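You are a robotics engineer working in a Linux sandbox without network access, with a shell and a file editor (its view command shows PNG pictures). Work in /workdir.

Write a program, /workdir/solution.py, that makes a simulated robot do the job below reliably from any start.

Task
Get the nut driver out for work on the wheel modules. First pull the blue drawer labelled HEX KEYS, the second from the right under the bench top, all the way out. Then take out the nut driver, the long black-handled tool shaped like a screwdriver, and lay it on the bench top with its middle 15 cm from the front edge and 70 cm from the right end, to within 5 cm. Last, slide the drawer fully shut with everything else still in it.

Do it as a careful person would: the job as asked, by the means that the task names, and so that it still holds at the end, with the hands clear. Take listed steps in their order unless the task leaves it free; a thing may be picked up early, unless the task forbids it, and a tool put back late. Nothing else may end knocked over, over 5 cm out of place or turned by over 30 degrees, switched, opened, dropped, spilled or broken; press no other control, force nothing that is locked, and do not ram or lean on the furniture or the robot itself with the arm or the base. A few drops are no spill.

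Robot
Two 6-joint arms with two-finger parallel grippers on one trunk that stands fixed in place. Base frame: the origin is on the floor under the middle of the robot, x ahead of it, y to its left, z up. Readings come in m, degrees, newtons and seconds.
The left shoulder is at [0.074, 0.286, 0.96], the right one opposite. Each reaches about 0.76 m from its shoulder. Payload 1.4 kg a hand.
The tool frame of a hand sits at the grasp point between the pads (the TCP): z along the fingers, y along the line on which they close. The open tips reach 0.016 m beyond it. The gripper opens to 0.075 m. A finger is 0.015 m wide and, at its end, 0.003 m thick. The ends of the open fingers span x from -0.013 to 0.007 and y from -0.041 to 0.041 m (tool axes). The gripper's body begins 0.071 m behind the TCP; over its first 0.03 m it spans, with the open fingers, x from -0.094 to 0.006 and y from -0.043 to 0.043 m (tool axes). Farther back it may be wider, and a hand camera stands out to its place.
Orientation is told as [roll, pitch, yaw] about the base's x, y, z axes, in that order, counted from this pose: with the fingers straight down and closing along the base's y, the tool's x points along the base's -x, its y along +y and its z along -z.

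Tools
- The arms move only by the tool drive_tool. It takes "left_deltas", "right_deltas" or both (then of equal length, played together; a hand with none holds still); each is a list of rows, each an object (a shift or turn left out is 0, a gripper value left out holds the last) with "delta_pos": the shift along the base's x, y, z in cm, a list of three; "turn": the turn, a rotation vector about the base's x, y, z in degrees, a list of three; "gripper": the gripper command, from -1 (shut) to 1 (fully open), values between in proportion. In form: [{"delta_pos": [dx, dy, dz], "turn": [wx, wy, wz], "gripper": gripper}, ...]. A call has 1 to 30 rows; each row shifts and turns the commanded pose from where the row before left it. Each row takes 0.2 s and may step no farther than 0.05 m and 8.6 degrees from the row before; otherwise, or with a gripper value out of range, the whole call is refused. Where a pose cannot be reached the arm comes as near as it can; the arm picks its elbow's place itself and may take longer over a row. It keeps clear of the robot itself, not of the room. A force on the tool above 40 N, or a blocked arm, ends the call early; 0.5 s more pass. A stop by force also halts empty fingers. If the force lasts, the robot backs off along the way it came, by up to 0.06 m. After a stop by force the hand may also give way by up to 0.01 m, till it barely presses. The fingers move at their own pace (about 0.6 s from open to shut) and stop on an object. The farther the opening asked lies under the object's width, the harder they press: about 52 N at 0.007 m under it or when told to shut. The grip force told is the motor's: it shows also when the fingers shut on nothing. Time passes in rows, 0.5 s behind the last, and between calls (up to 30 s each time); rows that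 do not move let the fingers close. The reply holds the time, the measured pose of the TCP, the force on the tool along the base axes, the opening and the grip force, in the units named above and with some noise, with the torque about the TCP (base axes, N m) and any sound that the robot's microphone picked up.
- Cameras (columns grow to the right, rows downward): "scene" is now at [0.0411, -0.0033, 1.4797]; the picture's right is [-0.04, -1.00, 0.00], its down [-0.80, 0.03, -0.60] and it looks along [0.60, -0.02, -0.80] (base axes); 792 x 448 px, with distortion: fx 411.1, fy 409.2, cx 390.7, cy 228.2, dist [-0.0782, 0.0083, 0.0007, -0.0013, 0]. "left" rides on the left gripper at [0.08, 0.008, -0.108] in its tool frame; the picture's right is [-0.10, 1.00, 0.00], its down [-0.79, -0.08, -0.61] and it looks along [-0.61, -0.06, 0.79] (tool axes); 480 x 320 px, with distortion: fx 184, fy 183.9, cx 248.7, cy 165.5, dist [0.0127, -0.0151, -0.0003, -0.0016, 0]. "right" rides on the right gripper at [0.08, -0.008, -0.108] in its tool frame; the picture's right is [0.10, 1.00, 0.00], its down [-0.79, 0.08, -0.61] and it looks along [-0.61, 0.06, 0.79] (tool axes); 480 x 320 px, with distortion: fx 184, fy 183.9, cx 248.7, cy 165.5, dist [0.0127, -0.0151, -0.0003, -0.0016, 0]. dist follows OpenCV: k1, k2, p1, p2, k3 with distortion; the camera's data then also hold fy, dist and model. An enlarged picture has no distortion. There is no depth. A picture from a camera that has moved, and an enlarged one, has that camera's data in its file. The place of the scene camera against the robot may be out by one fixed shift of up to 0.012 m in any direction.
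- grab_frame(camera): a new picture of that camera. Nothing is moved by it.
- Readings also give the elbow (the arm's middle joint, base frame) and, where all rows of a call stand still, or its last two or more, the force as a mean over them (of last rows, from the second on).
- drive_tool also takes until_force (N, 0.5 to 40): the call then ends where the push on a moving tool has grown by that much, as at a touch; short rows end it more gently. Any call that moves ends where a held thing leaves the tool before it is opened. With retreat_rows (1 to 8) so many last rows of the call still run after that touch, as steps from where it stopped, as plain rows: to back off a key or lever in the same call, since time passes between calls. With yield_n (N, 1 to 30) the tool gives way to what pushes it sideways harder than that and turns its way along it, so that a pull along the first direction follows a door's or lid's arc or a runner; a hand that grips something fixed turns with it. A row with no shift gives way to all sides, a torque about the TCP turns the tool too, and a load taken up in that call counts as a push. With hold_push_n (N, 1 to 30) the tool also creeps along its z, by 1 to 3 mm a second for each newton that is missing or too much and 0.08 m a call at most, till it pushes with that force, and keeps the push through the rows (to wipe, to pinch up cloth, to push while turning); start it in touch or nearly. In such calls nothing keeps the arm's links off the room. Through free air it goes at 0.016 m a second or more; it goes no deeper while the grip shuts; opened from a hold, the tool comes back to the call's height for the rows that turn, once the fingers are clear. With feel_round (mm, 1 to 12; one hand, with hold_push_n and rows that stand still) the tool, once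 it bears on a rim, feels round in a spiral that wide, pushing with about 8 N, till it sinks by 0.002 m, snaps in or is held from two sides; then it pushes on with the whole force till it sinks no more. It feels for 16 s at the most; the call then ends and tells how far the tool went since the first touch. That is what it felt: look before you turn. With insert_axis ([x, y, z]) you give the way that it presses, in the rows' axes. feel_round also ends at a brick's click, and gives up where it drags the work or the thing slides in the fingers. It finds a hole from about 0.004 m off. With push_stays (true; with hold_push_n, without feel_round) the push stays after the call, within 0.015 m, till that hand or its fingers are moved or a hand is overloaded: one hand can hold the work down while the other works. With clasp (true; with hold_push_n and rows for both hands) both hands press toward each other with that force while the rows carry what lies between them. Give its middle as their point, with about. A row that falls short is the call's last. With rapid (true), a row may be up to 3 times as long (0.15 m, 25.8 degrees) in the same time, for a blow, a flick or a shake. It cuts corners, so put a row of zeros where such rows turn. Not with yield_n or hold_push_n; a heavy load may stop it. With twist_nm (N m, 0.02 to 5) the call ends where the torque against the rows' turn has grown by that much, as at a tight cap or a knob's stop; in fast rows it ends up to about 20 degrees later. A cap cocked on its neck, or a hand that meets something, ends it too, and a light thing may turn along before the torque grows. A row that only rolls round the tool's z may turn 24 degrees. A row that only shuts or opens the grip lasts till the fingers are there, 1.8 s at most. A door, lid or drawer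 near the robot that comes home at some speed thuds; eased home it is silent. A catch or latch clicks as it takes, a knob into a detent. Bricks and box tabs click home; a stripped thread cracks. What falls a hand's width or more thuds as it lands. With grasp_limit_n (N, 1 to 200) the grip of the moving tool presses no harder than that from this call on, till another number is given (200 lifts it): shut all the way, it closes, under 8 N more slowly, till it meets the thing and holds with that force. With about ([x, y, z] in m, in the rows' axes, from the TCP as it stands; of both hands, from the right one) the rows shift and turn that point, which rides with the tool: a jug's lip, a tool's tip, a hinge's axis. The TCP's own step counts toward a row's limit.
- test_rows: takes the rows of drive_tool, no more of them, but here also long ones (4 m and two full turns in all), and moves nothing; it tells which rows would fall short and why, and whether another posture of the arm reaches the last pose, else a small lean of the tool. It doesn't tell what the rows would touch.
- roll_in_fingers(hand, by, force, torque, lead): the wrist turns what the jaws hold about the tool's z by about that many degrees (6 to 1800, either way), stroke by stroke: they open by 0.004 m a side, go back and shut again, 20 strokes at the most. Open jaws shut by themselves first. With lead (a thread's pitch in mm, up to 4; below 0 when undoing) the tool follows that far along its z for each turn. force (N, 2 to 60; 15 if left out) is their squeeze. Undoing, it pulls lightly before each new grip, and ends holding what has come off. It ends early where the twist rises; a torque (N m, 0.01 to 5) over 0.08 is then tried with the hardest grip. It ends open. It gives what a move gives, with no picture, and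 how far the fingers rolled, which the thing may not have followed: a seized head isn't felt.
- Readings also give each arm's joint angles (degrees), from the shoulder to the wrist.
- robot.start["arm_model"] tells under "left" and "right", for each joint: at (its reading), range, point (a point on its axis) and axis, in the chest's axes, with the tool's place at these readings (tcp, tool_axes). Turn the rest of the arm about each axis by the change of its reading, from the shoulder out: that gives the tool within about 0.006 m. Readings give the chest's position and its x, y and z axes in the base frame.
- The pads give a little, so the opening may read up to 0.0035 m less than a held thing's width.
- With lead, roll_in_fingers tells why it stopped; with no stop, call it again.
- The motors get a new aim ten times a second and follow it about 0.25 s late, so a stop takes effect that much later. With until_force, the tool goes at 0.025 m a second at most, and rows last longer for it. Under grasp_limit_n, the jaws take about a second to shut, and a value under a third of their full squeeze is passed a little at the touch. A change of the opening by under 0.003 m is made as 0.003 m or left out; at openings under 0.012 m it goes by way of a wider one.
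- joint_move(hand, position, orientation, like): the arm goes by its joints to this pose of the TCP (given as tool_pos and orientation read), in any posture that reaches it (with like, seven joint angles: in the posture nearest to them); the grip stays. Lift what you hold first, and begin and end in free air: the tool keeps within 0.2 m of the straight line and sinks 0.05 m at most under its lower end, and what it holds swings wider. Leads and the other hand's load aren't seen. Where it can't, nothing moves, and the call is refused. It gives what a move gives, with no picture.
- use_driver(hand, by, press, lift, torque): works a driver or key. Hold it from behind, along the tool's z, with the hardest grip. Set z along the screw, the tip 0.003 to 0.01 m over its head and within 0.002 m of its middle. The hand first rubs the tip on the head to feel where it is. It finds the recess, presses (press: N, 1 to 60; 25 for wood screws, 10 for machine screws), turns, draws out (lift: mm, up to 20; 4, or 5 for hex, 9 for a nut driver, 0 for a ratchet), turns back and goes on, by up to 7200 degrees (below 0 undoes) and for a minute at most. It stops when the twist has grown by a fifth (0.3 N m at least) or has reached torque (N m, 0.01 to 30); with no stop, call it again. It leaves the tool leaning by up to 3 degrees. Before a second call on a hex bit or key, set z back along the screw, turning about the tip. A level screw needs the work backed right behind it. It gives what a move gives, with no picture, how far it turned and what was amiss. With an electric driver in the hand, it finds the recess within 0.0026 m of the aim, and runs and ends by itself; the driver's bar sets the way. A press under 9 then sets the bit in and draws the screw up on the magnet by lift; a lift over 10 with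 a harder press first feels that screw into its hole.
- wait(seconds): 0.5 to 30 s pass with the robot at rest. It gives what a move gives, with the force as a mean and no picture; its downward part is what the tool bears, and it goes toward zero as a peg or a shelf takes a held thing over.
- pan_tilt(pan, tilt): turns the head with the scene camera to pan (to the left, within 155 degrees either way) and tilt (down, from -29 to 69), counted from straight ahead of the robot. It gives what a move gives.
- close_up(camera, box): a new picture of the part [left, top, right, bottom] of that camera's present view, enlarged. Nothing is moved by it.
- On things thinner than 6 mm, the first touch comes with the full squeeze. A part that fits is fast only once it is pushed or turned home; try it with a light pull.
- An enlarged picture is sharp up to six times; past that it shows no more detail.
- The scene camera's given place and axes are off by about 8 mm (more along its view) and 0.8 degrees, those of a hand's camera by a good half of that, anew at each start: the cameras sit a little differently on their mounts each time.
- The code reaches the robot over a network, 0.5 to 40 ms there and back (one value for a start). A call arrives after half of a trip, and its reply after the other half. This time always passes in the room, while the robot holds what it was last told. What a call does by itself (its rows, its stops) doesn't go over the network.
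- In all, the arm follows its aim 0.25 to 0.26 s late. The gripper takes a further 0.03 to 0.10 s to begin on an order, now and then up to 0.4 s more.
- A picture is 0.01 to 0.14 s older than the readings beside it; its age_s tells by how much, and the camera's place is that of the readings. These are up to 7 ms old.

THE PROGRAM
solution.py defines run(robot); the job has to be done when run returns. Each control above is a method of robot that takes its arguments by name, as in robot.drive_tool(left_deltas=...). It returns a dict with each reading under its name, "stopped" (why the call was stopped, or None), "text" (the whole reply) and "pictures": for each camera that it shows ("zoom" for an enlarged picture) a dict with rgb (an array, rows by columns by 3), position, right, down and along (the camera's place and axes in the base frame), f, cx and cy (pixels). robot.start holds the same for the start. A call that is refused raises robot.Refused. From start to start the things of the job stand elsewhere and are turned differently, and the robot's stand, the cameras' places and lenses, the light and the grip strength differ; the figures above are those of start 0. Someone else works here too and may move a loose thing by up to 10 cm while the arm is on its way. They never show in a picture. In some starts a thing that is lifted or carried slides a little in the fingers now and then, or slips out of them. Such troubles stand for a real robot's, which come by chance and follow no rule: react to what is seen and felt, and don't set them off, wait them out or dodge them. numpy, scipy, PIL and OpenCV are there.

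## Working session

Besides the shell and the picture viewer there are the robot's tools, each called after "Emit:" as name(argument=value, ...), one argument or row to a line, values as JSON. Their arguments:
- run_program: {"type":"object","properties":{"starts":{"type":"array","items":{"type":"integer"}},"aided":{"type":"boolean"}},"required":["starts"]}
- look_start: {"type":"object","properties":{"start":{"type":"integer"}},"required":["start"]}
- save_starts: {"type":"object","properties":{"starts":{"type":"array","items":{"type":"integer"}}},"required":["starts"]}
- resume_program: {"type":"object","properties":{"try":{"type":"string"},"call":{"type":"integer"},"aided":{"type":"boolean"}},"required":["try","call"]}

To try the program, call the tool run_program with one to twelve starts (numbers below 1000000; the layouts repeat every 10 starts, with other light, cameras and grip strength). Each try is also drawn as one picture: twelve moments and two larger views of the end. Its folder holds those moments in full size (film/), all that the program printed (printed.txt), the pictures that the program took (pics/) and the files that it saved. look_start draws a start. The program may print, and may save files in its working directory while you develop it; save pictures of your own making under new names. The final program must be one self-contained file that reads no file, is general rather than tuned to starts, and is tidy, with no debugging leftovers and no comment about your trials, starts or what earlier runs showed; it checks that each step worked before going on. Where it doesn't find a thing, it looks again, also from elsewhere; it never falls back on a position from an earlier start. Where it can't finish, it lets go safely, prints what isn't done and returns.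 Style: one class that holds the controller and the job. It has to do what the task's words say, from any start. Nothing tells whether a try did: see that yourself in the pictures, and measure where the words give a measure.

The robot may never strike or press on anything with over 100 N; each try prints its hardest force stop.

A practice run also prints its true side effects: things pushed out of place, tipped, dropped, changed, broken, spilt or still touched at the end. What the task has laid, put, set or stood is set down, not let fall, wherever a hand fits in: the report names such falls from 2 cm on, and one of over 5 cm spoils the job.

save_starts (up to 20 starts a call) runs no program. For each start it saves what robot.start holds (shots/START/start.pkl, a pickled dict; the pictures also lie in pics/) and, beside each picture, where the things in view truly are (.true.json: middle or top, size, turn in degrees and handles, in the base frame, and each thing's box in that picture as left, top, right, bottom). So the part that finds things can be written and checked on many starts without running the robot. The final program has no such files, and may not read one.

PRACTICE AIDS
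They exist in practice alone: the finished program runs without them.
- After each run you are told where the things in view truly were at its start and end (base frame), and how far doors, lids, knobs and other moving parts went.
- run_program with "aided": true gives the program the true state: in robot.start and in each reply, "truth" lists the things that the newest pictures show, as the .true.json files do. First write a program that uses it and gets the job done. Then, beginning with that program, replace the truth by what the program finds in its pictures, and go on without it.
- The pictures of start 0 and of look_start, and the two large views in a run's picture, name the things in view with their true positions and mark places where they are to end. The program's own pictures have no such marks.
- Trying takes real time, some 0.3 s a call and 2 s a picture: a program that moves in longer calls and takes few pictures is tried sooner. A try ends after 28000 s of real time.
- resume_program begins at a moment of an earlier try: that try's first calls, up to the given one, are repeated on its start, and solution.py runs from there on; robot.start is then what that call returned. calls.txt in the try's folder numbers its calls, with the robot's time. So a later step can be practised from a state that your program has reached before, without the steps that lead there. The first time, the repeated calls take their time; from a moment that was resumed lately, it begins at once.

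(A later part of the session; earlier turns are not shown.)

```bash
cd /workdir; f(){ awk -v a=$2 -v b=$3 '/^      #/{n=substr($1,2)+0; if(n>=a&&n<=b)print}' runs/$1/log.txt | cut -c7-170; }; f 013_start4 12 14;  f 013_start4 31 39; echo; f 013_start4 116 136; echo;  f 013_start4 154 168; grep -v "^      #" runs/013_start4/log.txt | grep "^out\|^grip\|slide\|grab_bar"| cut -c1-150; echo; f 013_start6 70 77; echo; f 013_start9 72 79
```

```text
#12 t18.8 r n9 [0.2519, -0.4793, 1.02] [-10.8, -11.3, 1.0] F [5.7, -1.2, 3.6] g 0.075 q [-36  -8   0 103  70  92 -36]
#14 close_up {'camera': 'scene', 'box': [285, 122, 496, 333]}
#31 t42.5 l n2 [0.6654, -0.0519, 0.7121] [-71.0, -4.1, 54.2] F [-7.6, 4.6, 5.1] g 0.056 q [ 24  92   0  51 -33  81  82]
#32 t43.5 l n2 [0.6679, -0.0535, 0.7107] [-71.0, -4.1, 54.2] F [-6.1, 4.4, 3.5] g 0.056 q [ 24  93   0  48 -32  81  82]
#33 t44.4 l n2 [0.6699, -0.0556, 0.7097] [-71.0, -4.1, 54.2] F [-6.2, 3.3, 4.1] g 0.056 q [ 25  94   0  46 -31  81  82]
#34 t45.3 l n2 [0.6726, -0.0572, 0.708] [-70.9, -4.1, 54.2] F [-7.2, 3.9, 5.2] g 0.056 q [ 25  96   0  43 -30  81  82]
#35 t46.3 l n2 [0.6749, -0.0584, 0.7069] [-70.9, -4.1, 54.2] F [-6.4, 4.3, 4.2] g 0.056 q [ 25  97   0  41 -28  81  82]
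#36 t47.2 l n2 [0.678, -0.0599, 0.7055] [-70.9, -4.1, 54.2] F [-10.0, 4.9, 6.4] g 0.056 q [ 25  99   0  37 -26  81  82]
#37 t48.2 l n2 [0.6813, -0.0615, 0.7053] [-70.9, -4.1, 54.2] F [1.4, -0.8, 0.1] g 0.056 q [ 25 101   0  32 -24  81  82]
#38 t49.3 l n1 [0.6812, -0.0616, 0.7038] [-70.4, -1.3, 55.3] F [1.1, -0.7, 0.5] g 0.012 q [ 25 101   0  32 -23  81  85]
#39 t55.9 l n30 [0.4334, 0.1816, 0.7135] [-32.9, -6.2, 51.6] F [7.6, -10.8, -5.7] g 0.012 q [  7  42   0 131 -25  78  60]

#116 t158.2 l n6 [0.3625, 0.237, 0.7393] [-33.4, -3.8, 51.2] F [-2.4, 0.2, 2.6] g 0.0398 q [ -5  30   0 148 -26  70  50]
#117 t160.2 l n7 [0.3808, 0.2287, 0.7146] [-33.5, -3.9, 51.1] F [-2.1, 2.0, 1.4] g 0.0398 q [ -3  38   0 144 -30  71  52]
#118 t161.2 l n1 [0.3811, 0.2281, 0.7147] [-33.6, -3.8, 51.4] F [-1.1, 1.5, 1.9] g 0.0118 q [ -3  38   0 144 -30  71  52]
#119 t167.8 l n30 [0.6485, -0.0311, 0.7062] [-63.9, -1.5, 54.2] F [-15.2, 9.6, 7.4] g 0.012 q [ 23  85   0  62 -30  79  83]
#120 t168.6 l n1 [0.6499, -0.0326, 0.7059] [-64.0, -1.5, 54.2] F [-15.5, 10.3, 8.8] g 0.012 q [ 23  85   0  61 -29  79  83]
#121 t170.6 l n7 [0.6682, -0.05, 0.706] [-64.1, -1.5, 54.1] F [-15.1, 10.2, 6.4] g 0.012 q [ 24  92   0  46 -21  80  83]
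#122 t171.5 l n2 [0.6691, -0.0511, 0.7058] [-64.2, -1.5, 54.1] F [-16.1, 10.3, 8.1] g 0.012 q [ 24  92   0  45 -21  80  84]
#123 t172.4 l n2 [0.6712, -0.0528, 0.7055] [-64.2, -1.5, 54.1] F [-19.2, 11.7, 9.2] g 0.012 q [ 24  93   0  42 -20  80  84]
#124 t173.4 l n2 [0.673, -0.0542, 0.706] [-64.2, -1.5, 54.1] F [-11.8, 8.7, 4.7] g 0.012 q [ 24  94   0  41 -18  80  84]
#125 t174.3 l n2 [0.6744, -0.0555, 0.7057] [-64.2, -1.5, 54.0] F [-8.6, 7.8, 4.5] g 0.012 q [ 24  95   0  39 -17  80  84]
#126 t175.3 l n2 [0.6753, -0.056, 0.7054] [-64.2, -1.5, 54.0] F [-14.5, 10.7, 5.8] g 0.012 q [ 24  95   0  38 -17  80  84]
#127 t176.2 l n2 [0.678, -0.0581, 0.7052] [-64.2, -1.5, 54.0] F [-4.6, 5.9, 3.3] g 0.012 q [ 24  97   0  34 -15  80  84]
#128 t177.2 l n2 [0.6788, -0.0587, 0.7048] [-64.2, -1.5, 54.0] F [-6.3, 6.2, 4.1] g 0.012 q [ 24  98   0  32 -14  80  84]
#129 t178.1 l n2 [0.6804, -0.0605, 0.7024] [-64.0, -1.5, 54.1] F [7.4, -0.6, -4.1] g 0.012 q [ 24 100   0  28 -12  80  84]
#130 t179.2 l n2 [0.6712, -0.0565, 0.6724] [-60.2, -0.9, 54.3] F [-1.4, 2.9, -1.5] g 0.012 q [ 25 105   0  22  -7  81  84]
#131 t181.3 l n8 [0.6813, -0.0587, 0.6881] [-63.1, -1.3, 55.0] F [7.9, -4.2, 0.3] g 0.012 q [ 24 106   0  18  -7  81  84]
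#132 t182.3 l n1 [0.6818, -0.0589, 0.6881] [-63.4, -1.4, 55.4] F [4.0, -2.1, -1.7] g 0.04 q [ 25 106   0  18  -7  82  84]
#133 t184.3 l n5 [0.635, -0.0309, 0.7348] [-64.3, -1.6, 54.8] F [-8.1, 4.0, 5.6] g 0.0398 q [ 24  77   0  72 -33  80  84]
#134 t187.4 l n12 [0.6249, -0.0264, 0.9131] [-59.9, -0.7, 54.6] F [-3.5, 0.7, -3.2] g 0.0398 q [24 49  0 77 -6 80 83]
#135 t193.3 l n26 [0.2186, 0.4533, 0.9999] [13.7, -11.8, -0.7] F [1.4, 0.0, 0.4] g 0.0398 q [-34 -20   0 117  66  95 -34]

#154 t216.9 l n2 [0.6698, -0.053, 0.7076] [-67.5, -3.3, 53.9] F [-6.0, 4.0, 3.8] g 0.056 q [ 24  93   0  46 -26  80  82]
#155 t217.9 l n2 [0.6725, -0.0544, 0.7065] [-67.5, -3.3, 53.9] F [-6.5, 3.0, 4.0] g 0.056 q [ 24  94   0  43 -24  80  82]
#156 t218.8 l n2 [0.6745, -0.0557, 0.7067] [-67.5, -3.3, 53.9] F [-5.3, 2.5, 3.2] g 0.056 q [ 24  95   0  41 -23  80  82]
#157 t219.8 l n2 [0.6776, -0.0571, 0.7058] [-67.5, -3.3, 53.9] F [-2.6, 2.4, 2.4] g 0.056 q [ 24  97   0  38 -22  80  82]
#158 t220.7 l n2 [0.6805, -0.0591, 0.7051] [-67.5, -3.3, 53.9] F [0.2, 0.6, 1.0] g 0.056 q [ 24  99   0  33 -19  80  82]
#159 t221.8 l n1 [0.6805, -0.0582, 0.7025] [-67.2, -2.0, 55.1] F [-2.2, 0.0, 1.9] g 0.0116 q [ 24  99   0  34 -20  81  84]
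#160 t222.9 l n2 [0.6806, -0.0587, 0.695] [-67.8, -1.1, 54.5] F [7.0, -3.3, 0.4] g 0.0116 q [ 24 103   0  28 -18  80  85]
#161 t223.8 l n2 [0.6778, -0.0573, 0.6823] [-66.5, -0.8, 54.6] F [-1.1, 1.0, 2.3] g 0.0116 q [ 24 105   0  24 -16  80  85]
#162 t225.1 l n2 [0.6788, -0.0567, 0.6759] [-66.7, -1.0, 55.4] F [4.8, -2.5, -0.8] g 0.0116 q [ 24 109   0  19 -14  81  85]
#163 t226.1 l n2 [0.6901, -0.0614, 0.7081] [-70.4, -1.5, 55.2] F [-9.5, 4.7, 8.1] g 0.0116 q [ 24 107   0  18 -16  81  85]
#164 t227.0 l n2 [0.6926, -0.0661, 0.7231] [-72.9, -1.4, 54.4] F [-7.6, 3.4, 7.1] g 0.0116 q [ 24 107   0  18 -17  80  85]
#165 t227.8 l n2 [0.6839, -0.0625, 0.7025] [-69.9, -0.3, 53.1] F [-11.4, 7.6, 8.3] g 0.0116 q [ 24 108   0  18 -15  78  85]
#166 t228.5 l n1 [0.6838, -0.0625, 0.7025] [-69.8, -0.3, 53.1] F [-11.4, 7.9, 8.5] g 0.0116 q [ 24 108   0  18 -15  78  85]
#167 t229.5 l n1 [0.6932, -0.0653, 0.7223] [-72.6, -3.1, 54.2] F [-2.1, 1.3, 5.3] g 0.0396 q [ 24 107   0  16 -16  80  84]
#168 t231.0 l n5 [0.6339, -0.028, 0.7131] [-68.3, -3.0, 54.4] F [-2.4, 0.5, 1.8] g 0.0396 q [ 24  82   0  71 -41  80  83]
grip (1, 10, 20)
.grab_bar() -> True  [#38 0.3s]
.slide_drawer([-0.707  0.708 -0.   ],0.400) -> True  [#55 0.1s]
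out 0.4020274502471755
out 0.40202746696865477
.grab_bar_again(([0.381 0.229 0.715],z[ 0.47 -0.3  -0.83])) -> True  [#118 0.2s]
.slide_drawer([ 0.707 -0.708  0.   ],0.402) -> True  [#130 0.1s]
out 0.007052185441259888
.grab_bar() -> True  [#159 0.4s]
.slide_drawer([ 0.707 -0.708  0.   ],0.007) -> True  [#165 0.0s]
out 0.0023573356415362563

#70 t95.1 r n2 [0.4539, 0.0625, 0.7277] [9.9, 0.2, -46.8] F [-4.8, -4.1, 1.3] g 0.054 q [38 67  0 59 44 89 84]
#71 t96.0 r n2 [0.4544, 0.0634, 0.7263] [10.0, 0.2, -46.8] F [-5.8, -4.4, 2.2] g 0.054 q [38 68  0 59 44 89 84]
#72 t96.9 r n2 [0.4545, 0.0635, 0.726] [9.7, 0.2, -46.8] F [-6.8, -5.2, 4.8] g 0.054 q [38 68  0 58 44 89 84]
#73 grab_frame {'camera': 'right'}
#74 t98.0 r n1 [0.4569, 0.0659, 0.7255] [10.6, 0.1, -46.7] F [-0.2, -0.3, 2.7] g 0.0323 q [38 68  0 58 43 89 84]
#75 t100.0 r n7 [0.4488, 0.0586, 0.7488] [8.0, 0.3, -46.7] F [0.5, 0.6, -3.1] g 0.033 q [38 65  0 58 49 89 84]
#76 t101.2 r n10 [0.4517, 0.0604, 0.754] [8.8, 0.3, -46.8] F [-0.5, 0.6, 0.5] g 0.0 q [38 65  0 57 49 89 84]
#77 t102.1 r n1 [0.4516, 0.0604, 0.754] [8.7, 0.3, -46.8] F [-1.8, -1.6, -0.4] g 0.0535 q [38 65  0 57 49 89 84]

#72 t91.6 r n2 [0.4307, 0.0237, 0.7103] [5.3, 0.1, -45.6] F [-4.2, -2.1, 1.6] g 0.0539 q [36 64  0 70 41 89 82]
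#73 t92.6 r n2 [0.4312, 0.0239, 0.7087] [5.4, 0.0, -45.7] F [-3.6, -2.5, 1.5] g 0.0539 q [36 64  0 70 40 89 82]
#74 t93.5 r n2 [0.431, 0.0244, 0.7084] [5.4, 0.0, -45.6] F [-5.1, -3.6, 3.5] g 0.0539 q [36 64  0 70 40 89 82]
#75 grab_frame {'camera': 'right'}
#76 t95.1 r n1 [0.4316, 0.0246, 0.7073] [5.1, 0.1, -45.6] F [-3.6, -2.3, 3.1] g 0.0322 q [36 65  0 69 41 89 82]
#77 t97.1 r n7 [0.4248, 0.019, 0.7357] [3.1, 0.4, -45.6] F [4.2, 3.4, -4.7] g 0.0322 q [36 61  0 69 47 89 81]
#78 t98.9 r n11 [0.4309, 0.0222, 0.7912] [6.3, 0.0, -45.7] F [0.0, -0.4, 0.3] g 0.0 q [36 54  0 70 50 89 81]
#79 t100.0 r n1 [0.4308, 0.0224, 0.7913] [6.3, 0.0, -45.7] F [0.9, 0.0, 0.2] g 0.0539 q [36 54  0 70 50 89 81]
```

View /workdir/runs/013_start4/film.png

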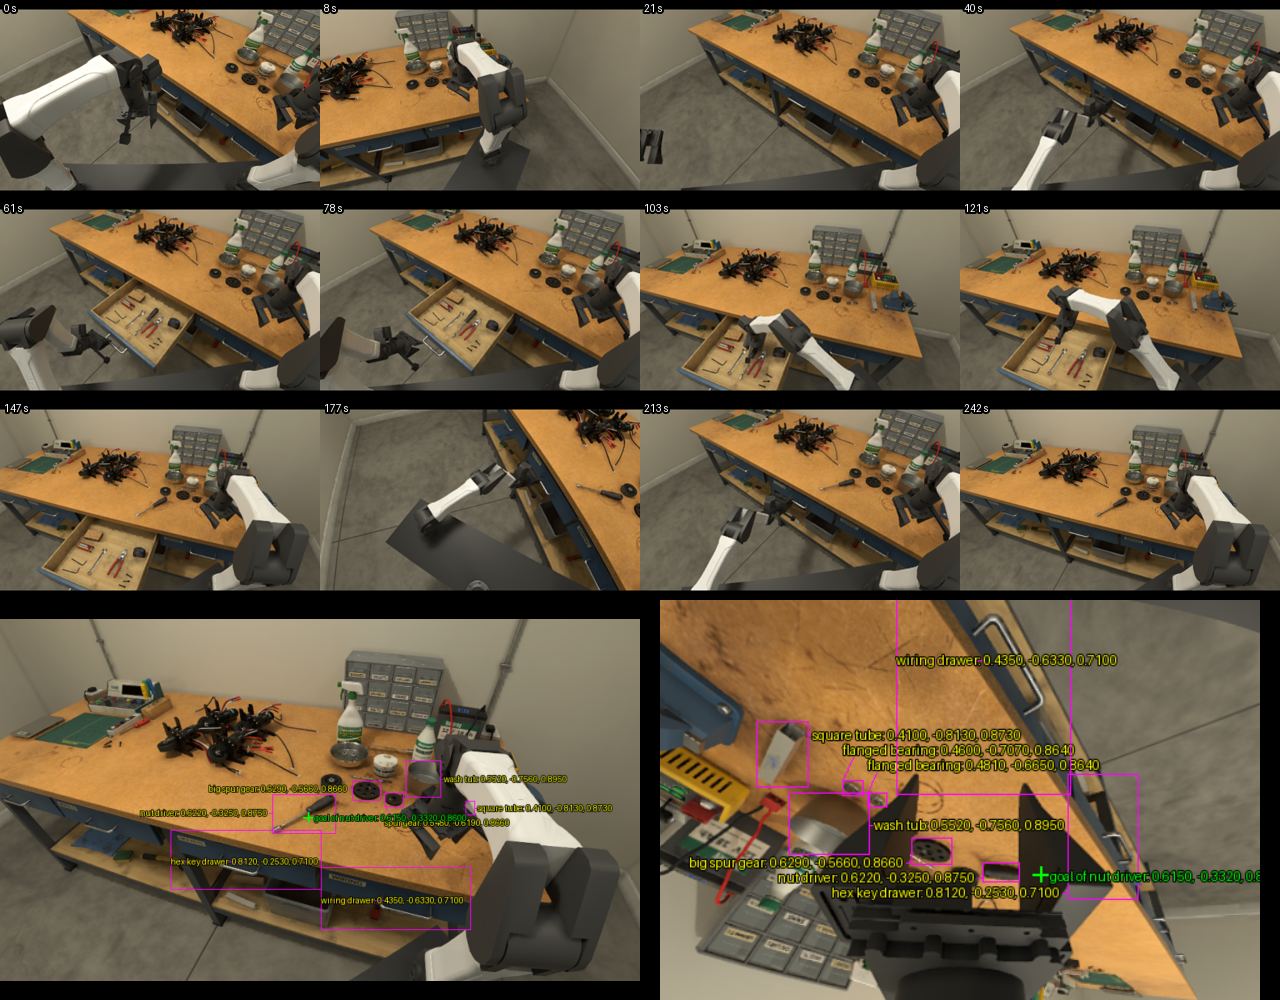

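```bash
cd /workdir; ls; ls dev; wc dev/job.py; cat dev/job.py
```

```text
dev
m1.png
m2.png
pics
runs
shots
solution.py
start0
base.py
e1.py
e2.py
e3.py
e4.py
e5.py
ed.py
geo.py
hook.py
job.py
job_v1.py
kin.py
model0.py
mont.py
off.py
summ.py
t1.py
t2.py
t3.py
t4.py
t5.py
t6.py
t7.py
  870  5076 44914 dev/job.py
"""Open the HEX KEYS drawer, lay its nut driver on the bench top and shut the drawer.

The left hand works the drawer and the right hand carries the nut driver.
Bench coordinates: x runs inward from the front edge, y leftward from the right end,
z upward from the floor. Lengths are in metres, angles in degrees.
"""
import itertools

import cv2
import numpy as np
from scipy.spatial.transform import Rotation

UP = np.array([0.0, 0.0, 1.0])
FINGERS_DOWN = np.diag([-1.0, 1.0, -1.0])


class NutDriverJob:
    """Controller, sight and job. A step that cannot be done raises RuntimeError."""

    # The bench and its drawers.
    TOP_Z, TOP_UNDER_Z = 0.86, 0.82
    BAR_X, BAR_Y, BAR_Z, BAR_LENGTH = -0.014, 0.895, 0.724, 0.14
    DRAWER_WIDTH, DRAWER_STROKE = 0.5, 0.4
    DRAWER_FACE, DRAWER_FLOOR_Z, DRAWER_RIM_Z = 0.034, 0.689, 0.78

    # The nut driver, measured from the middle of its handle toward its socket.
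    HANDLE_RADIUS, BUTT, MIDDLE, TIP = 0.015, -0.055, 0.06, 0.174
    GRIP_AT = 0.01
    GOAL = (0.15, 0.70)

    # The hands. HAND holds spheres (x, y, z, radius in the tool frame) that cover one.
    PARK = {"left": (0.22, 0.45, 1.02), "right": (0.25, -0.48, 1.02)}
    HAND = np.array([
        [-0.020, -0.038, -0.030, 0.018], [-0.020, 0.038, -0.030, 0.018],
        [-0.040, -0.045, -0.060, 0.018], [-0.040, 0.045, -0.060, 0.018],
        [-0.078, -0.030, -0.087, 0.020], [-0.078, 0.030, -0.087, 0.020],
        [-0.010, -0.030, -0.087, 0.020], [-0.010, 0.030, -0.087, 0.020],
        [-0.044, 0.000, -0.125, 0.040], [-0.044, 0.000, -0.185, 0.055],
        [0.080, 0.000, -0.108, 0.022]])
    ELBOW, ELBOW_RANGE = 3, (35.0, 166.0)  # a straighter arm sways
    SAG = 0.012  # the fingers hang about this much lower than they read
    BAR_IN_GRIP, BAR_ASIDE = 0.008, 0.03
    OPEN_PITCH = 68.0
    HOVERS = (0.1, 0.045)
    CARRY_Z = 0.955

    def __init__(self, robot):
        self.robot = robot
        self.state = robot.start
        self.aim = {hand: self.pose(hand) for hand in self.PARK}
        self.corner = np.zeros(3)
        self.axes = np.eye(3)
        self.shut_bar = None
        self.bar = None
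        self.bar_grip = None
        self.last_hold = None
        self.eye_error = np.zeros(3)

    # ------------------------------------------------------------------ geometry

    @staticmethod
    def turn(axis, degrees):
        return Rotation.from_rotvec(np.radians(degrees) * np.asarray(axis, float)).as_matrix()

    @staticmethod
    def unit(vector):
        return vector / np.linalg.norm(vector)

    def to_base(self, points):
        return self.corner + np.asarray(points, float) @ self.axes.T

    def to_bench(self, points):
        return (np.asarray(points, float) - self.corner) @ self.axes

    def forward(self, hand, joints):
        """Tool positions, tool axes, joint places and joint axes for rows of joint angles."""
        model = self.robot.start["arm_model"][hand]
        count = len(joints)
        turned = np.tile(np.array(self.robot.start["chest axes"]).T, (count, 1, 1))
        shift = np.tile(np.array(self.robot.start["chest position"]), (count, 1))
        places, axes = [], []
        for angles, point, axis in zip((joints - model["at"]).T, np.array(model["point"]),
                                       np.array(model["axis"])):
            places.append(turned @ point + shift)
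            axes.append(turned @ axis)
            turned = turned @ self.turn(axis, angles[:, None])
            shift = places[-1] - turned @ point
        return (turned @ np.array(model["tcp"]) + shift, turned @ np.array(model["tool_axes"]).T,
                np.stack(places, 1), np.stack(axes, 1))

    def solve(self, hand, poses):
        """Joint angles for poses, and the degrees each has to spare (negative: out of reach)."""
        model = self.robot.start["arm_model"][hand]
        positions, frames = (np.array(part) for part in zip(*poses))
        low, high = np.array(model["range"]).T
        movable = high > low
        joints = np.tile(np.clip([0.0, 30.0, 0.0, 90.0, 30.0, 90.0, 0.0], low, high), (len(poses), 1))
        for _ in range(40):
            tool, frame, places, axes = self.forward(hand, joints)
            twist = Rotation.from_matrix(frames @ frame.transpose(0, 2, 1)).as_rotvec()
            error = np.hstack([positions - tool, 0.2 * twist])
            jacobian = np.concatenate([np.cross(axes, tool[:, None] - places), 0.2 * axes], 2)
            normal = jacobian @ jacobian.transpose(0, 2, 1) + 2e-4 * np.eye(len(low))
            step = np.degrees(np.linalg.solve(normal, jacobian @ error[..., None])[..., 0])
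            step /= np.maximum(1.0, np.abs(step).max(1, keepdims=True) / 15.0)
            joints = np.clip(joints + step, low, high)
        low[self.ELBOW], high[self.ELBOW] = self.ELBOW_RANGE
        spare = np.minimum(joints - low, high - joints)[:, movable].min(1)
        missed = 1000 * np.linalg.norm(error, axis=1)
        return joints, np.where(missed < 2.0, spare, np.minimum(spare, 0.0) - missed)

    def clearance(self, poses):
        """How far a hand at each pose stays from the bench top and the open drawer's walls."""
        positions, frames = (np.array(part) for part in zip(*poses))
        points = self.to_bench(positions[:, None] + self.HAND[:, :3] @ frames.transpose(0, 2, 1))
        x, y, _ = self.to_bench(self.bar)
        front, right, left = x + self.DRAWER_FACE, y - self.DRAWER_WIDTH / 2, y + self.DRAWER_WIDTH / 2
        rim = self.DRAWER_RIM_Z
        boxes = np.array([[(0.0, 0.0, rim), (1.0, 3.0, self.TOP_Z)],
                          [(front, right, 0.0), (front + 0.03, left, rim)],
                          [(front, right, 0.0), (1.0, right + 0.025, rim)],
                          [(front, left - 0.025, 0.0), (1.0, left, rim)]])
        points = points[:, :, None]
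        gaps = np.linalg.norm(points - np.clip(points, boxes[:, 0], boxes[:, 1]), axis=3)
        return (gaps.min(2) - self.HAND[:, 3]).min(1)

    # ------------------------------------------------------------------ motion

    def pose(self, hand):
        frame = Rotation.from_euler("xyz", self.state[hand + "_orientation"], degrees=True).as_matrix()
        return np.array(self.state[hand + "_tool_pos"]), frame @ FINGERS_DOWN

    def gap(self, hand):
        return self.state[hand + "_finger_gap"]

    def squeezing(self, hand):
        return self.state[hand + "_finger_force"] > 10.0

    def drive(self, hand, poses):
        """Command one pose a row. False if the robot cut the motion short."""
        for first in range(0, len(poses), 30):
            rows = []
            for position, frame in poses[first:first + 30]:
                last_position, last_frame = self.aim[hand]
                twist = Rotation.from_matrix(frame @ last_frame.T).as_rotvec(degrees=True)
                rows.append({"delta_pos": (100 * (position - last_position)).tolist(), "turn": twist.tolist()})
                self.aim[hand] = (position, frame)
            self.state = self.robot.drive_tool(**{hand + "_deltas": rows})
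            if self.state["stopped"] or "out of reach" in self.state["text"]:
                self.aim[hand] = self.pose(hand)
            if self.state["stopped"]:
                return False
        return True

    def follow(self, hand, path, speed):
        """Go along path(share of the way, 0 to 1), easing in and out; speed is the peak in m/s."""
        shares = np.linspace(0.0, 1.0, 41)
        positions, frames = (np.array(part) for part in zip(*map(path, shares)))
        turns = Rotation.from_matrix(frames[1:] @ frames[:-1].transpose(0, 2, 1)).magnitude()
        rows = np.maximum(np.linalg.norm(np.diff(positions, axis=0), axis=1) / (0.2 * speed),
                          np.degrees(turns) / 7.5)
        rows = np.concatenate([[0.0], np.cumsum(rows + 1e-6)])
        count = int(np.ceil(rows[-1] * np.pi / 2))
        eased = rows[-1] * (1 - np.cos(np.pi * np.arange(1, count + 1) / count)) / 2
        return self.drive(hand, [path(share) for share in np.interp(eased, rows, shares)])

    def blend(self, start, end, share):
        twist = Rotation.from_matrix(end[1] @ start[1].T).as_rotvec(degrees=True)
        return start[0] + share * (end[0] - start[0]), self.turn(twist, share) @ start[1]

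    def move(self, hand, pose, speed=0.15):
        """Go to the pose in a straight line."""
        start = self.aim[hand]
        return self.follow(hand, lambda share: self.blend(start, pose, share), speed)

    def shift(self, hand, by, speed=0.1):
        position, frame = self.aim[hand]
        return self.move(hand, (position + by, frame), speed)

    def swing(self, hand, pose, speed=0.22):
        """Go to the pose along a straight line in joint space."""
        start_position, start_frame = self.aim[hand]
        first = np.array(self.state[hand + "_joint angles"])
        last = self.solve(hand, [pose])[0][0]
        positions, frames = self.forward(hand, first[None])[:2]
        offset = (start_position - positions[0], start_frame @ frames[0].T)

        def path(share):
            position, frame = self.forward(hand, (first + share * (last - first))[None])[:2]
            rest = self.blend(offset, (np.zeros(3), np.eye(3)), share)
            return position[0] + rest[0], rest[1] @ frame[0]

        return self.follow(hand, path, speed)

    def steer(self, hand, pose, speed=0.08):
        """Go so that the hand comes to read this pose, allowing for how it trails its command."""
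        return self.move(hand, (pose[0] + self.aim[hand][0] - self.pose(hand)[0], pose[1]), speed)

    def relax(self, hand):
        """Bring the command back to where the hand is, so that it no longer presses."""
        return self.move(hand, self.pose(hand), 0.05)

    def feel(self, hand, way, limit, step=0.003, least_bend=0.0):
        """Step along a direction until the hand stops following. True if it met something.

        Joint friction swamps the force reading, so the travel of the steps decides.
        """
        travels, pushes = [], []
        while len(travels) * step < limit and self.state[hand + "_joint angles"][self.ELBOW] > least_bend:
            before = self.pose(hand)[0]
            position, frame = self.aim[hand]
            if not self.drive(hand, [(position + share * step * way, frame) for share in (0.5, 1.0)]):
                return "force" in self.state["stopped"]
            travels.append((self.pose(hand)[0] - before) @ way / step)
            pushes.append(-way @ self.state[hand + "_contact_force"])
            if len(travels) > 2:
                pressing = pushes[-1] > np.median(pushes[:-1]) + 6.0
                if sum(travels[-2:]) < 0.7 or (travels[-1] < 0.5 and pressing):
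                    return True
        return False

    def fingers(self, hand, gap):
        """Set the opening; 0 shuts with the full squeeze."""
        self.state = self.robot.drive_tool(**{hand + "_deltas": [{"gripper": gap / 0.0375 - 1}]})

    def shoulder(self, hand):
        return self.forward(hand, np.array([self.state[hand + "_joint angles"]]))[2][0, 0]

    def within_reach(self, hand, position, frame):
        """The pose, with the fingers leant away from the shoulder as far as it takes to reach it."""
        hinge = self.unit(np.cross(position - self.shoulder(hand), UP))
        poses = [(position, self.turn(hinge, lean) @ frame) for lean in range(0, 50, 4)]
        return poses[int(np.argmax(np.minimum(self.solve(hand, poses)[1], 15.0)))]

    def rise(self, hand):
        """Lift the hand above the level of the bench top."""
        position, frame = self.aim[hand]
        if position[2] > self.CARRY_Z:
            return True
        return self.move(hand, self.within_reach(hand, np.append(position[:2], self.CARRY_Z), frame))

    def park(self, hand):
        home = self.within_reach(hand, np.array(self.PARK[hand]), FINGERS_DOWN)
        for _ in range(3):
            self.rise(hand)
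            self.swing(hand, home)
            if np.linalg.norm(self.pose(hand)[0] - home[0]) < 0.03:
                return
        raise RuntimeError(f"the {hand} arm could not be moved clear")

    # ------------------------------------------------------------------ cameras

    @staticmethod
    def project(picture, points):
        """Pixels of base-frame points; those outside the lens's field land outside the picture."""
        view = (points - picture["position"]) @ np.array([picture[k] for k in ("right", "down", "along")]).T
        depth = np.maximum(view[..., 2], 1e-3)
        x, y = view[..., 0] / depth, view[..., 1] / depth
        k1, k2, p1, p2 = picture.get("dist", np.zeros(4))[:4]
        r2 = x * x + y * y
        radial = 1 + k1 * r2 + k2 * r2 * r2
        column = picture["cx"] + picture["f"] * (x * radial + 2 * p1 * x * y + p2 * (r2 + 2 * x * x))
        row = picture["cy"] + picture.get("fy", picture["f"]) * (
            y * radial + p1 * (r2 + 2 * y * y) + 2 * p2 * x * y)
        return np.where((r2 < 3.3)[..., None], np.stack([column, row], -1), -100.0)

    def sample(self, picture, points, blur=0.8):
        """Log colours that the picture shows at a grid of points, and which of them it shows."""
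        pixels = self.project(picture, points).astype(np.float32)
        image = cv2.GaussianBlur(picture["rgb"].astype(np.float32), (0, 0), blur)
        height, width = image.shape[:2]
        seen = ((pixels >= 0) & (pixels <= (width - 1, height - 1))).all(-1)
        colours = cv2.remap(image, pixels, None, cv2.INTER_LINEAR, borderMode=cv2.BORDER_REPLICATE)
        return np.log(colours + 4.0), seen

    @staticmethod
    def grid(origin, first, firsts, second, seconds):
        return origin + firsts[:, None, None] * first + seconds[None, :, None] * second

    def wood_and_blue(self, picture, points):
        """Where the grid shows wood, where blue paint, and where it is in the picture at all."""
        whole = np.log(picture["rgb"][::4, ::4] + 4.0)
        tints = whole[..., 0] - whole[..., 2]
        grey = np.median(tints[(tints > -0.15) & (tints < 0.42)])
        colours, seen = self.sample(picture, points)
        tint = colours[..., 0] - colours[..., 2] - grey
        return seen & (tint > 0.27), seen & (tint < -0.3), seen

    def snap(self, camera):
        return self.robot.grab_frame(camera=camera)["pictures"][camera]

    def look(self, pan, tilt):
        self.state = self.robot.pan_tilt(pan=float(pan), tilt=float(np.clip(tilt, -29, 69)))

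    def close_look(self, point, radius):
        """Turn the head to a point and enlarge what lies within the radius of it."""
        eye = self.robot.start["pictures"]["scene"]
        ahead = point - eye["position"]
        self.look(np.degrees(np.arctan2(point[1], point[0])),
< truncated lines 333-616 >
...t32), -1, body / body.sum() - rim / rim.sum())
            angles[score > best] = angle
            best = np.maximum(best, score)
        found = []
        while best.max() > 0.5 and len(found) < 5:
            row, column = np.unravel_index(np.argmax(best), best.shape)
            found.append((best[row, column], row, column, angles[row, column]))
            cv2.circle(best, (int(column), int(row)), 20, 0.0, -1)
        return found

    def fit_handle(self, points, black, row, column, angle):
        """The middle and the axis of the black handle that lies near this cell and angle."""
        body = points[cv2.morphologyEx(np.uint8(black), cv2.MORPH_OPEN, np.ones((5, 5), np.uint8)) > 0]
        middle, axis = points[row, column], self.axes @ (np.cos(angle), np.sin(angle), 0.0)
        for _ in range(3):
            along, across = (body - middle) @ axis, (body - middle) @ np.cross(UP, axis)
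            own = body[(np.abs(along) < 0.064) & (np.abs(across) < 0.02)]
            if len(own) < 100:
                break
            middle = own.mean(0)
            axis = np.linalg.svd(own - middle, full_matrices=False)[2][0]
            middle = middle + axis * np.percentile((own - middle) @ axis, (2, 98)).mean()
        return middle, axis

    def shaft_evidence(self, points, other, middle, axis):
        """How much of a thin shaft shows beyond the handle in this direction (up to 1)."""
        best = 0.0
        for swerve in range(-6, 7, 2):
            along = self.turn(UP, swerve) @ axis
            strip = self.grid(middle, along, np.arange(0.07, self.TIP - 0.01, 0.002),
                              np.cross(UP, along), np.array([-0.016, -0.003, 0.0, 0.003, 0.016]))
            cells = np.float32((strip - points[0, 0]) @ self.axes[:, 1::-1] / 0.002)
            marks = cv2.remap(np.uint8(other), cells, None, cv2.INTER_NEAREST)
            best = max(best, marks[:, 1:4].max(1).mean() - marks[:, ::4].min(1).mean())
        return best

    def look_from_hand(self, point):
        """A picture of the point from the right hand's camera, held well above it."""
        ahead = (point - self.shoulder("right")) * (1, 1, 0)
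        frame = self.turn(UP, np.degrees(np.arctan2(ahead[1], ahead[0]))) @ FINGERS_DOWN
        position = np.append((point - 0.15 * self.unit(ahead))[:2], 1.02)
        self.fingers("right", 0.075)
        self.swing("right", self.within_reach("right", position, frame))
        picture = self.snap("right")
        self.park("right")
        return picture

    def find_driver(self, centre, half_x, half_y, from_hand):
        """The middle of the nut driver's handle and its axis toward the socket in this area, or None."""
        picture = (self.look_from_hand(centre) if from_hand
                   else self.close_look(centre, np.hypot(half_x, half_y) + 0.03))
        points, black, other = self.survey_surface(picture, centre, half_x + 0.15, half_y + 0.15)
        best_score, best = 0.0, None
        for score, row, column, angle in self.handle_candidates(black):
            middle, axis = self.fit_handle(points, black, row, column, angle)
            if (np.abs((middle - centre) @ self.axes[:, :2]) > (half_x, half_y)).any():
                continue
            for way in (axis, -axis):
                shaft = self.shaft_evidence(points, other, middle, way)
                if shaft > 0.4 and score + shaft > best_score:
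                    best_score, best = score + shaft, (middle, way)
        return best

    def driver_in_drawer(self, from_hand=False):
        x, y, _ = self.to_bench(self.bar)
        front = x + self.DRAWER_FACE + 0.02
        centre = self.to_base(((front + 0.1) / 2, y, self.DRAWER_FLOOR_Z + self.HANDLE_RADIUS))
        return self.find_driver(centre, (0.1 - front) / 2, self.DRAWER_WIDTH / 2 - 0.02, from_hand)

    def goal(self):
        return self.to_base((*self.GOAL, self.TOP_Z + self.HANDLE_RADIUS))

    def driver_on_bench(self, from_hand=False):
        return self.find_driver(self.goal(), 0.2, 0.3, from_hand)

    def handle_below(self, hand, middle, axis, tolerance, lane=1.0):
        """The handle as the hand's camera sees it near the expected place, or None.

        What lies farther than the lane from the expected axis is disregarded.
        """
        points, black, _ = self.survey_surface(self.snap(hand), middle, 0.13, 0.13)
        black &= np.abs((points - middle) @ np.cross(UP, axis)) < lane
        for _, row, column, angle in self.handle_candidates(black):
            found, way = self.fit_handle(points, black, row, column, angle)
            if np.linalg.norm(found - middle) < tolerance and abs(way @ axis) > 0.93:
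                return found, way * np.sign(way @ axis)
        return None

    # ------------------------------------------------------------------ carrying the nut driver

    def driver_pose(self, point, axis, side, pitch, roll):
        """The hand's pose on this point of the handle: rolled about its axis and pitched along it."""
        lying = np.column_stack([axis, np.cross(UP, axis), UP])
        frame = lying @ self.turn((1, 0, 0), roll) @ self.turn((0, 1, 0), pitch) @ np.diag([side, -side, -1.0])
        return point + self.SAG * UP - 0.006 * frame[:, 2], frame

    def choose_grip(self, hand, middle, axis):
        """The most upright grip that the arm reaches with the hand clear of the furniture."""
        grips = list(itertools.product((-1, 1), (0, -10, 10, -20, 20, -30, 30), range(-40, 41, 5)))
        poses = [self.driver_pose(middle + self.GRIP_AT * axis, axis, *grip) for grip in grips]
        hovers = [(position - self.HOVERS[0] * frame[:, 2], frame) for position, frame in poses]
        aboves = [(position + 0.06 * UP, frame) for position, frame in hovers]
        spare = self.solve(hand, poses + hovers)[1].reshape(2, -1).min(0)
        room = self.clearance(poses + hovers + aboves).reshape(3, -1).min(0)
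        merit = (np.minimum(spare, 22.0) + 1000 * np.minimum(room, 0.03) * (middle[2] < self.TOP_Z)
                 - [0.4 * abs(pitch) + 0.8 * abs(roll) for _, pitch, roll in grips])
        merit[(spare < 0.0) | (room < -0.003)] = -np.inf
        return grips[int(np.argmax(merit))] if np.isfinite(merit.max()) else None

    def choose_laying(self, hand, grip, old_axis, spot):
        """The driver's axis and the hand's roll for laying its middle on the spot, clear of other things."""
        side, pitch, grip_roll = grip
        points, _, other = self.survey_surface(self.close_look(spot, 0.25), spot, 0.2, 0.2)
        taken = points[cv2.morphologyEx(np.uint8(other), cv2.MORPH_OPEN, np.ones((3, 3), np.uint8)) > 0]
        layings, poses, costs = [], [], []
        for heading in range(0, 360, 15):
            axis = self.turn(UP, heading) @ self.axes[:, 0]
            middle = spot - self.MIDDLE * axis
            beyond = np.clip((taken - middle) @ axis, self.BUTT, self.TIP)[:, None] * axis
            free = np.linalg.norm(taken - middle - beyond, axis=1).min(initial=0.05)
            turning = np.degrees(np.arccos(np.clip(axis @ old_axis, -1.0, 1.0)))
            for roll in range(-35, 36, 5):
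                layings.append((axis, roll))
                poses.append(self.driver_pose(middle + self.GRIP_AT * axis, axis, side, pitch, roll))
                costs.append(0.5 * abs(roll) + 0.2 * abs(roll - grip_roll) + 0.04 * turning - 500 * free)
        hovers = [(position + 0.02 * UP - 0.05 * frame[:, 2], frame) for position, frame in poses]
        spare = self.solve(hand, poses + hovers)[1].reshape(2, -1).min(0)
        merit = np.where(spare > 0.0, np.minimum(spare, 22.0) - costs, -np.inf)
        return layings[int(np.argmax(merit))] if np.isfinite(merit.max()) else None

    def holds_driver(self, hand):
        return 0.018 < self.gap(hand) < 0.04

    def sight_handle(self, hand, middle, axis, grip):
        """Come down over the handle and find it with the hand's camera; None if it is not there.

        The hand leans otherwise than it reads, which displaces a sighting in proportion to its
        height. Two sightings are therefore extrapolated to the handle's own level.
        """
        sightings = []
        for height, tolerance in zip(self.HOVERS, (0.06, 0.025)):
            position, frame = self.driver_pose(middle + self.GRIP_AT * axis, axis, *grip)
            hover = position - height * frame[:, 2]
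            if not sightings:
                above = np.append(hover[:2], max(hover[2] + 0.03, self.CARRY_Z))
                self.swing(hand, self.within_reach(hand, above, frame))
            if not self.move(hand, (hover, frame)):
                return None
            seen = self.handle_below(hand, middle + self.SAG * UP, axis, tolerance)
            if seen is None:
                return None
            middle, axis = seen[0] - self.SAG * UP, seen[1]
            sightings.append(middle)
        high, low = self.HOVERS
        return middle + (middle - sightings[0]) * low / (high - low), axis

    def pick(self, hand, middle, axis, grip):
        """Grip the handle. Its middle and its axis as the arm then reads them, or None."""
        self.fingers(hand, 0.075)
        seen = self.sight_handle(hand, middle, axis, grip)
        if seen is None:
            return None
        middle, axis = seen
        position, frame = self.driver_pose(middle + self.GRIP_AT * axis, axis, *grip)
        self.fingers(hand, 0.054)
        self.steer(hand, (position - 0.022 * frame[:, 2], frame), 0.05)
        self.feel(hand, frame[:, 2], 0.05)
        between = self.pose(hand)[0] + 0.006 * frame[:, 2]
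        seen = self.handle_below(hand, between - self.GRIP_AT * axis, axis, 0.035, lane=0.023)
        if seen is None:
            return None
        self.fingers(hand, 0.0)
        return (seen[0], axis) if self.holds_driver(hand) else None

    def carry(self, hand, middle, axis, pose):
        """Lift the held driver clear of the bench's edge and set it down. False if that failed."""
        self.shift(hand, 0.05 * UP, 0.06)
        ends = self.to_bench([middle + self.BUTT * axis, middle + self.TIP * axis])
        overhang = ends[:, 0].max() + 0.04
        if middle[2] < self.TOP_UNDER_Z and overhang > 0 and self.holds_driver(hand):
            self.shift(hand, -overhang * self.axes[:, 0])
        low, frame = pose[0] + 0.02 * UP, pose[1]
        for step in (lambda: self.rise(hand), lambda: self.swing(hand, (low - 0.05 * frame[:, 2], frame), 0.18),
                     lambda: self.move(hand, (low, frame), 0.06), lambda: self.feel(hand, -UP, 0.07)):
            if not (self.holds_driver(hand) and step()):
                return False
        self.relax(hand)
        return self.holds_driver(hand)

    def let_go(self, hand):
        """Lower whatever is still held until it rests, then open and draw the hand away."""
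        if self.squeezing(hand) and self.gap(hand) > 0.003:
            self.feel(hand, -UP, 0.3, 0.005)
            self.relax(hand)
        self.release(hand)

    def release(self, hand):
        self.fingers(hand, 0.07 if self.pose(hand)[0][2] > self.TOP_Z else 0.054)
        self.shift(hand, -0.045 * self.aim[hand][1][:, 2] + 0.012 * UP)
        self.park(hand)

    def fetch(self, middle, axis):
        """One go at bringing the driver to its place. True if it was set down there."""
        hand = "right"
        grip = self.choose_grip(hand, middle, axis)
        laying = grip and self.choose_laying(hand, grip, axis, self.goal())
        if not laying:
            raise RuntimeError("the nut driver or its place is out of reach")
        gripped = self.pick(hand, middle, axis, grip)
        if gripped:
            arm_offset = (gripped[0] - middle) * (1, 1, 0)
            spot = self.goal() + arm_offset * (np.linalg.norm(arm_offset) < 0.03)
            position, frame = self.pose(hand)
            held_at = (position + 0.006 * frame[:, 2] - gripped[0]) @ gripped[1]
            new_axis, roll = laying
            pose = self.driver_pose(spot + (held_at - self.MIDDLE) * new_axis, new_axis, *grip[:2], roll)
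            if self.carry(hand, *gripped, pose):
                self.release(hand)
                return True
        self.let_go(hand)
        return False

    def in_place(self, driver, tolerance):
        return driver is not None and np.linalg.norm(driver[0] + self.MIDDLE * driver[1] - self.goal()) < tolerance

    def lay_out_driver(self):
        driver = self.driver_in_drawer()
        for attempt in range(8):
            driver = driver or self.driver_in_drawer(from_hand=True) or self.driver_on_bench(from_hand=True)
            if driver is None:
                raise RuntimeError("the nut driver was not found")
            set_down = self.fetch(*driver)
            driver = self.driver_on_bench()
            if set_down and self.in_place(driver, 0.032 if attempt < 4 else 0.042):
                return
            driver = driver or self.driver_in_drawer()
        raise RuntimeError("the nut driver could not be laid in its place")

    def check_driver(self):
        """Look once more at the driver, and lay it anew if it has been moved meanwhile."""
        for _ in range(4):
            driver = self.driver_on_bench() or self.driver_on_bench(from_hand=True)
            if self.in_place(driver, 0.042):
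                return
            if driver is not None:
                self.fetch(*driver)
        raise RuntimeError("the nut driver does not lie in its place")

    # ------------------------------------------------------------------ the job

    def get_ready(self):
        for hand in self.PARK:
            self.park(hand)
        self.find_bench()
        self.find_drawer()
        self.choose_bar_grip()

    def stand_down(self):
        """Set down or let go of whatever a hand still holds, and move that hand clear."""
        try:
            if self.squeezing("left"):
                self.leave_bar()
            if self.squeezing("right"):
                self.let_go("right")
        except (RuntimeError, self.robot.Refused) as trouble:
            print(f"The hands may not be clear: {trouble}.")

    def attempt(self, step, what):
        try:
            step()
            return True
        except (RuntimeError, self.robot.Refused) as trouble:
            self.stand_down()
            print(f"Not done: {what} ({trouble}).")
            return False

    def run(self):
        whole = "opening the drawer, laying out the nut driver and shutting the drawer"
        if not (self.attempt(self.get_ready, whole) and self.attempt(self.open_drawer, whole)):
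            return
        laid = self.attempt(self.lay_out_driver, "laying out the nut driver")
        shut = self.attempt(self.shut_drawer, "shutting the drawer")
        if laid and self.attempt(self.check_driver, "laying out the nut driver") and shut:
            print("Done: the nut driver lies in its place and the drawer is shut.")


def run(robot):
    NutDriverJob(robot).run()
```

```bash
cd /workdir; cat dev/hook.py; cat dev/ed.py; cat dev/summ.py; cat dev/off.py
```

```text
# ---- practice logging ----
import time as _t
np.set_printoptions(precision=3,suppress=True,linewidth=220)
_LOG=open('log.txt','w')
def _log(*a): print(*a,file=_LOG,flush=True)
def _f(v):
    if isinstance(v,np.ndarray): return str(np.round(v,3)) if v.shape!=(3,3) else 'z'+str(np.round(v[:,2],2))
    if isinstance(v,dict): return '{pic}'
    if callable(v): return 'fn'
    if isinstance(v,(tuple,list)): return '('+','.join(_f(x) for x in v)+')' if len(v)<8 else '(..)'
    if isinstance(v,float): return '%.3f'%v
    return str(v)
class _Rob:
    def __init__(s,r): s.r=r; s.start=r.start; s.Refused=r.Refused; s.n=0; s.truth={}
    def __getattr__(s,name):
        def f(**k):
            r=getattr(s.r,name)(**k); s.n+=1
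            for t in r.get('truth',[]):
                s.truth[t['name']]=t
                if t['name']=='nut driver' and r['pictures']: _log('      truth driver',t['centre'],t.get('handles'),t['yaw'],t['tilt'])
            if name=='drive_tool':
                h='left' if 'left_deltas' in k else 'right'
                _log('      #%d t%.1f %s n%d'%(s.n,r['time'],h[0],len(k[h+'_deltas'])),r[h+'_tool_pos'],r[h+'_orientation'],'F',r[h+'_contact_force'],'g',r[h+'_finger_gap'],'q',np.round(r[h+'_joint angles']).astype(int))
                std=('time:','left_','right_','chest ','head pan','left joints allow','right joints allow','stops so far')
                for ln in r['text'].split('\n'):
                    if not ln.startswith(std): _log('  !! #%d'%s.n,ln[:400], '| stopped' if r['stopped'] else '')
            elif r.get('pictures'): _log('      #%d %s'%(s.n,name),k)
            return r
        return f
_depth=[0]
def _wrap(name):
    g=getattr(NutDriverJob,name)
    def f(self,*a,**k):
        _depth[0]+=1; t=_t.process_time()
        try: r=g(self,*a,**k)
        finally: _depth[0]-=1
        _log('%s%s%s -> %s  [#%d %.1fs]'%('.'*_depth[0],name,_f(a),_f(r),self.robot.n,_t.process_time()-t))
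        if name in ('find_bench','find_drawer'): _log('eye',self.eye_error,'corner',self.corner,'yaw',np.degrees(np.arctan2(self.axes[1,0],self.axes[0,0])),'goal',self.goal())
        if name=='choose_bar_grip': _log('grip',self.bar_grip)
        if name=='see_drawer': _log('out',self.drawn_out(r))
        return r
    setattr(NutDriverJob,name,f)
for _n in 'find_bench find_drawer right_end find_bar bar_from_above choose_bar_grip grab_bar grab_bar_again sight_handle slide_drawer see_drawer feel find_driver handle_below choose_grip choose_laying pick carry fetch let_go open_drawer shut_drawer lay_out_driver park'.split():
    if hasattr(NutDriverJob,_n): _wrap(_n)
def run(robot):
    NutDriverJob(_Rob(robot)).run()
P='/workdir/dev/job.py'
s=open(P).read()
def rep(a,b,n=1):
    global s
    assert s.count(a)>=1,a
    assert n==0 or s.count(a)==n,(s.count(a),a)
    s=s.replace(a,b)
def cut(start,end,new):
    global s
    i=s.index(start); k=s.index(end,i) if end else len(s)
    s=s[:i]+new+s[k:]
def save(): open(P,'w').write(s)
import sys,re,glob
for d in sorted(glob.glob('/workdir/runs/%s_start*'%sys.argv[1]),key=lambda x:int(x.split('start')[-1])):
    L=open(d+'/log.txt').read().split('\n'); print('==',d.split('/')[-1])
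    for l in L:
        if l.startswith('      #'): continue
        if l.startswith('  !!'): print(l[:150]); continue
        m=re.match(r'\.*(\w+)\(.*\) -> (.*?)  \[#(\d+)',l)
        if m and ((m[2] in('False','None') and m[1] in 'find_bar bar_from_above grab_bar grab_bar_again slide_drawer feel handle_below choose_grip choose_laying pick carry fetch sight_handle'.split()) or m[1] in ('choose_grip','choose_laying')): print('  ',m[1],m[2],'#'+m[3])
import pickle,numpy as np,sys
sys.path.insert(0,'/workdir/dev')
from job import *
np.set_printoptions(precision=3,suppress=True,linewidth=200)
class R: pass
def mk(n=0):
    r=R(); r.start=pickle.load(open(f'/workdir/shots/{n}/start.pkl','rb'))
    j=NutDriverJob(r)
    d=np.array([.70711,-.70711,0]); u=np.array([.70711,.70711,0])
    H={0:(0.673,-0.114),3:(0.673,-0.114),1:(0.602,-0.114),7:(0.602,-0.114),9:(0.602,-0.114),2:(0.602,-0.044),5:(0.602,-0.044)}.get(n%10,(0.638,-0.079))
    j.axes=np.column_stack([d,u,UP]); j.shut_bar=np.array([*H,0.724]); j.corner=np.array([*H,0])+0.014*d-0.895*u
    j.bar=j.shut_bar-0.4*d
    return j
```

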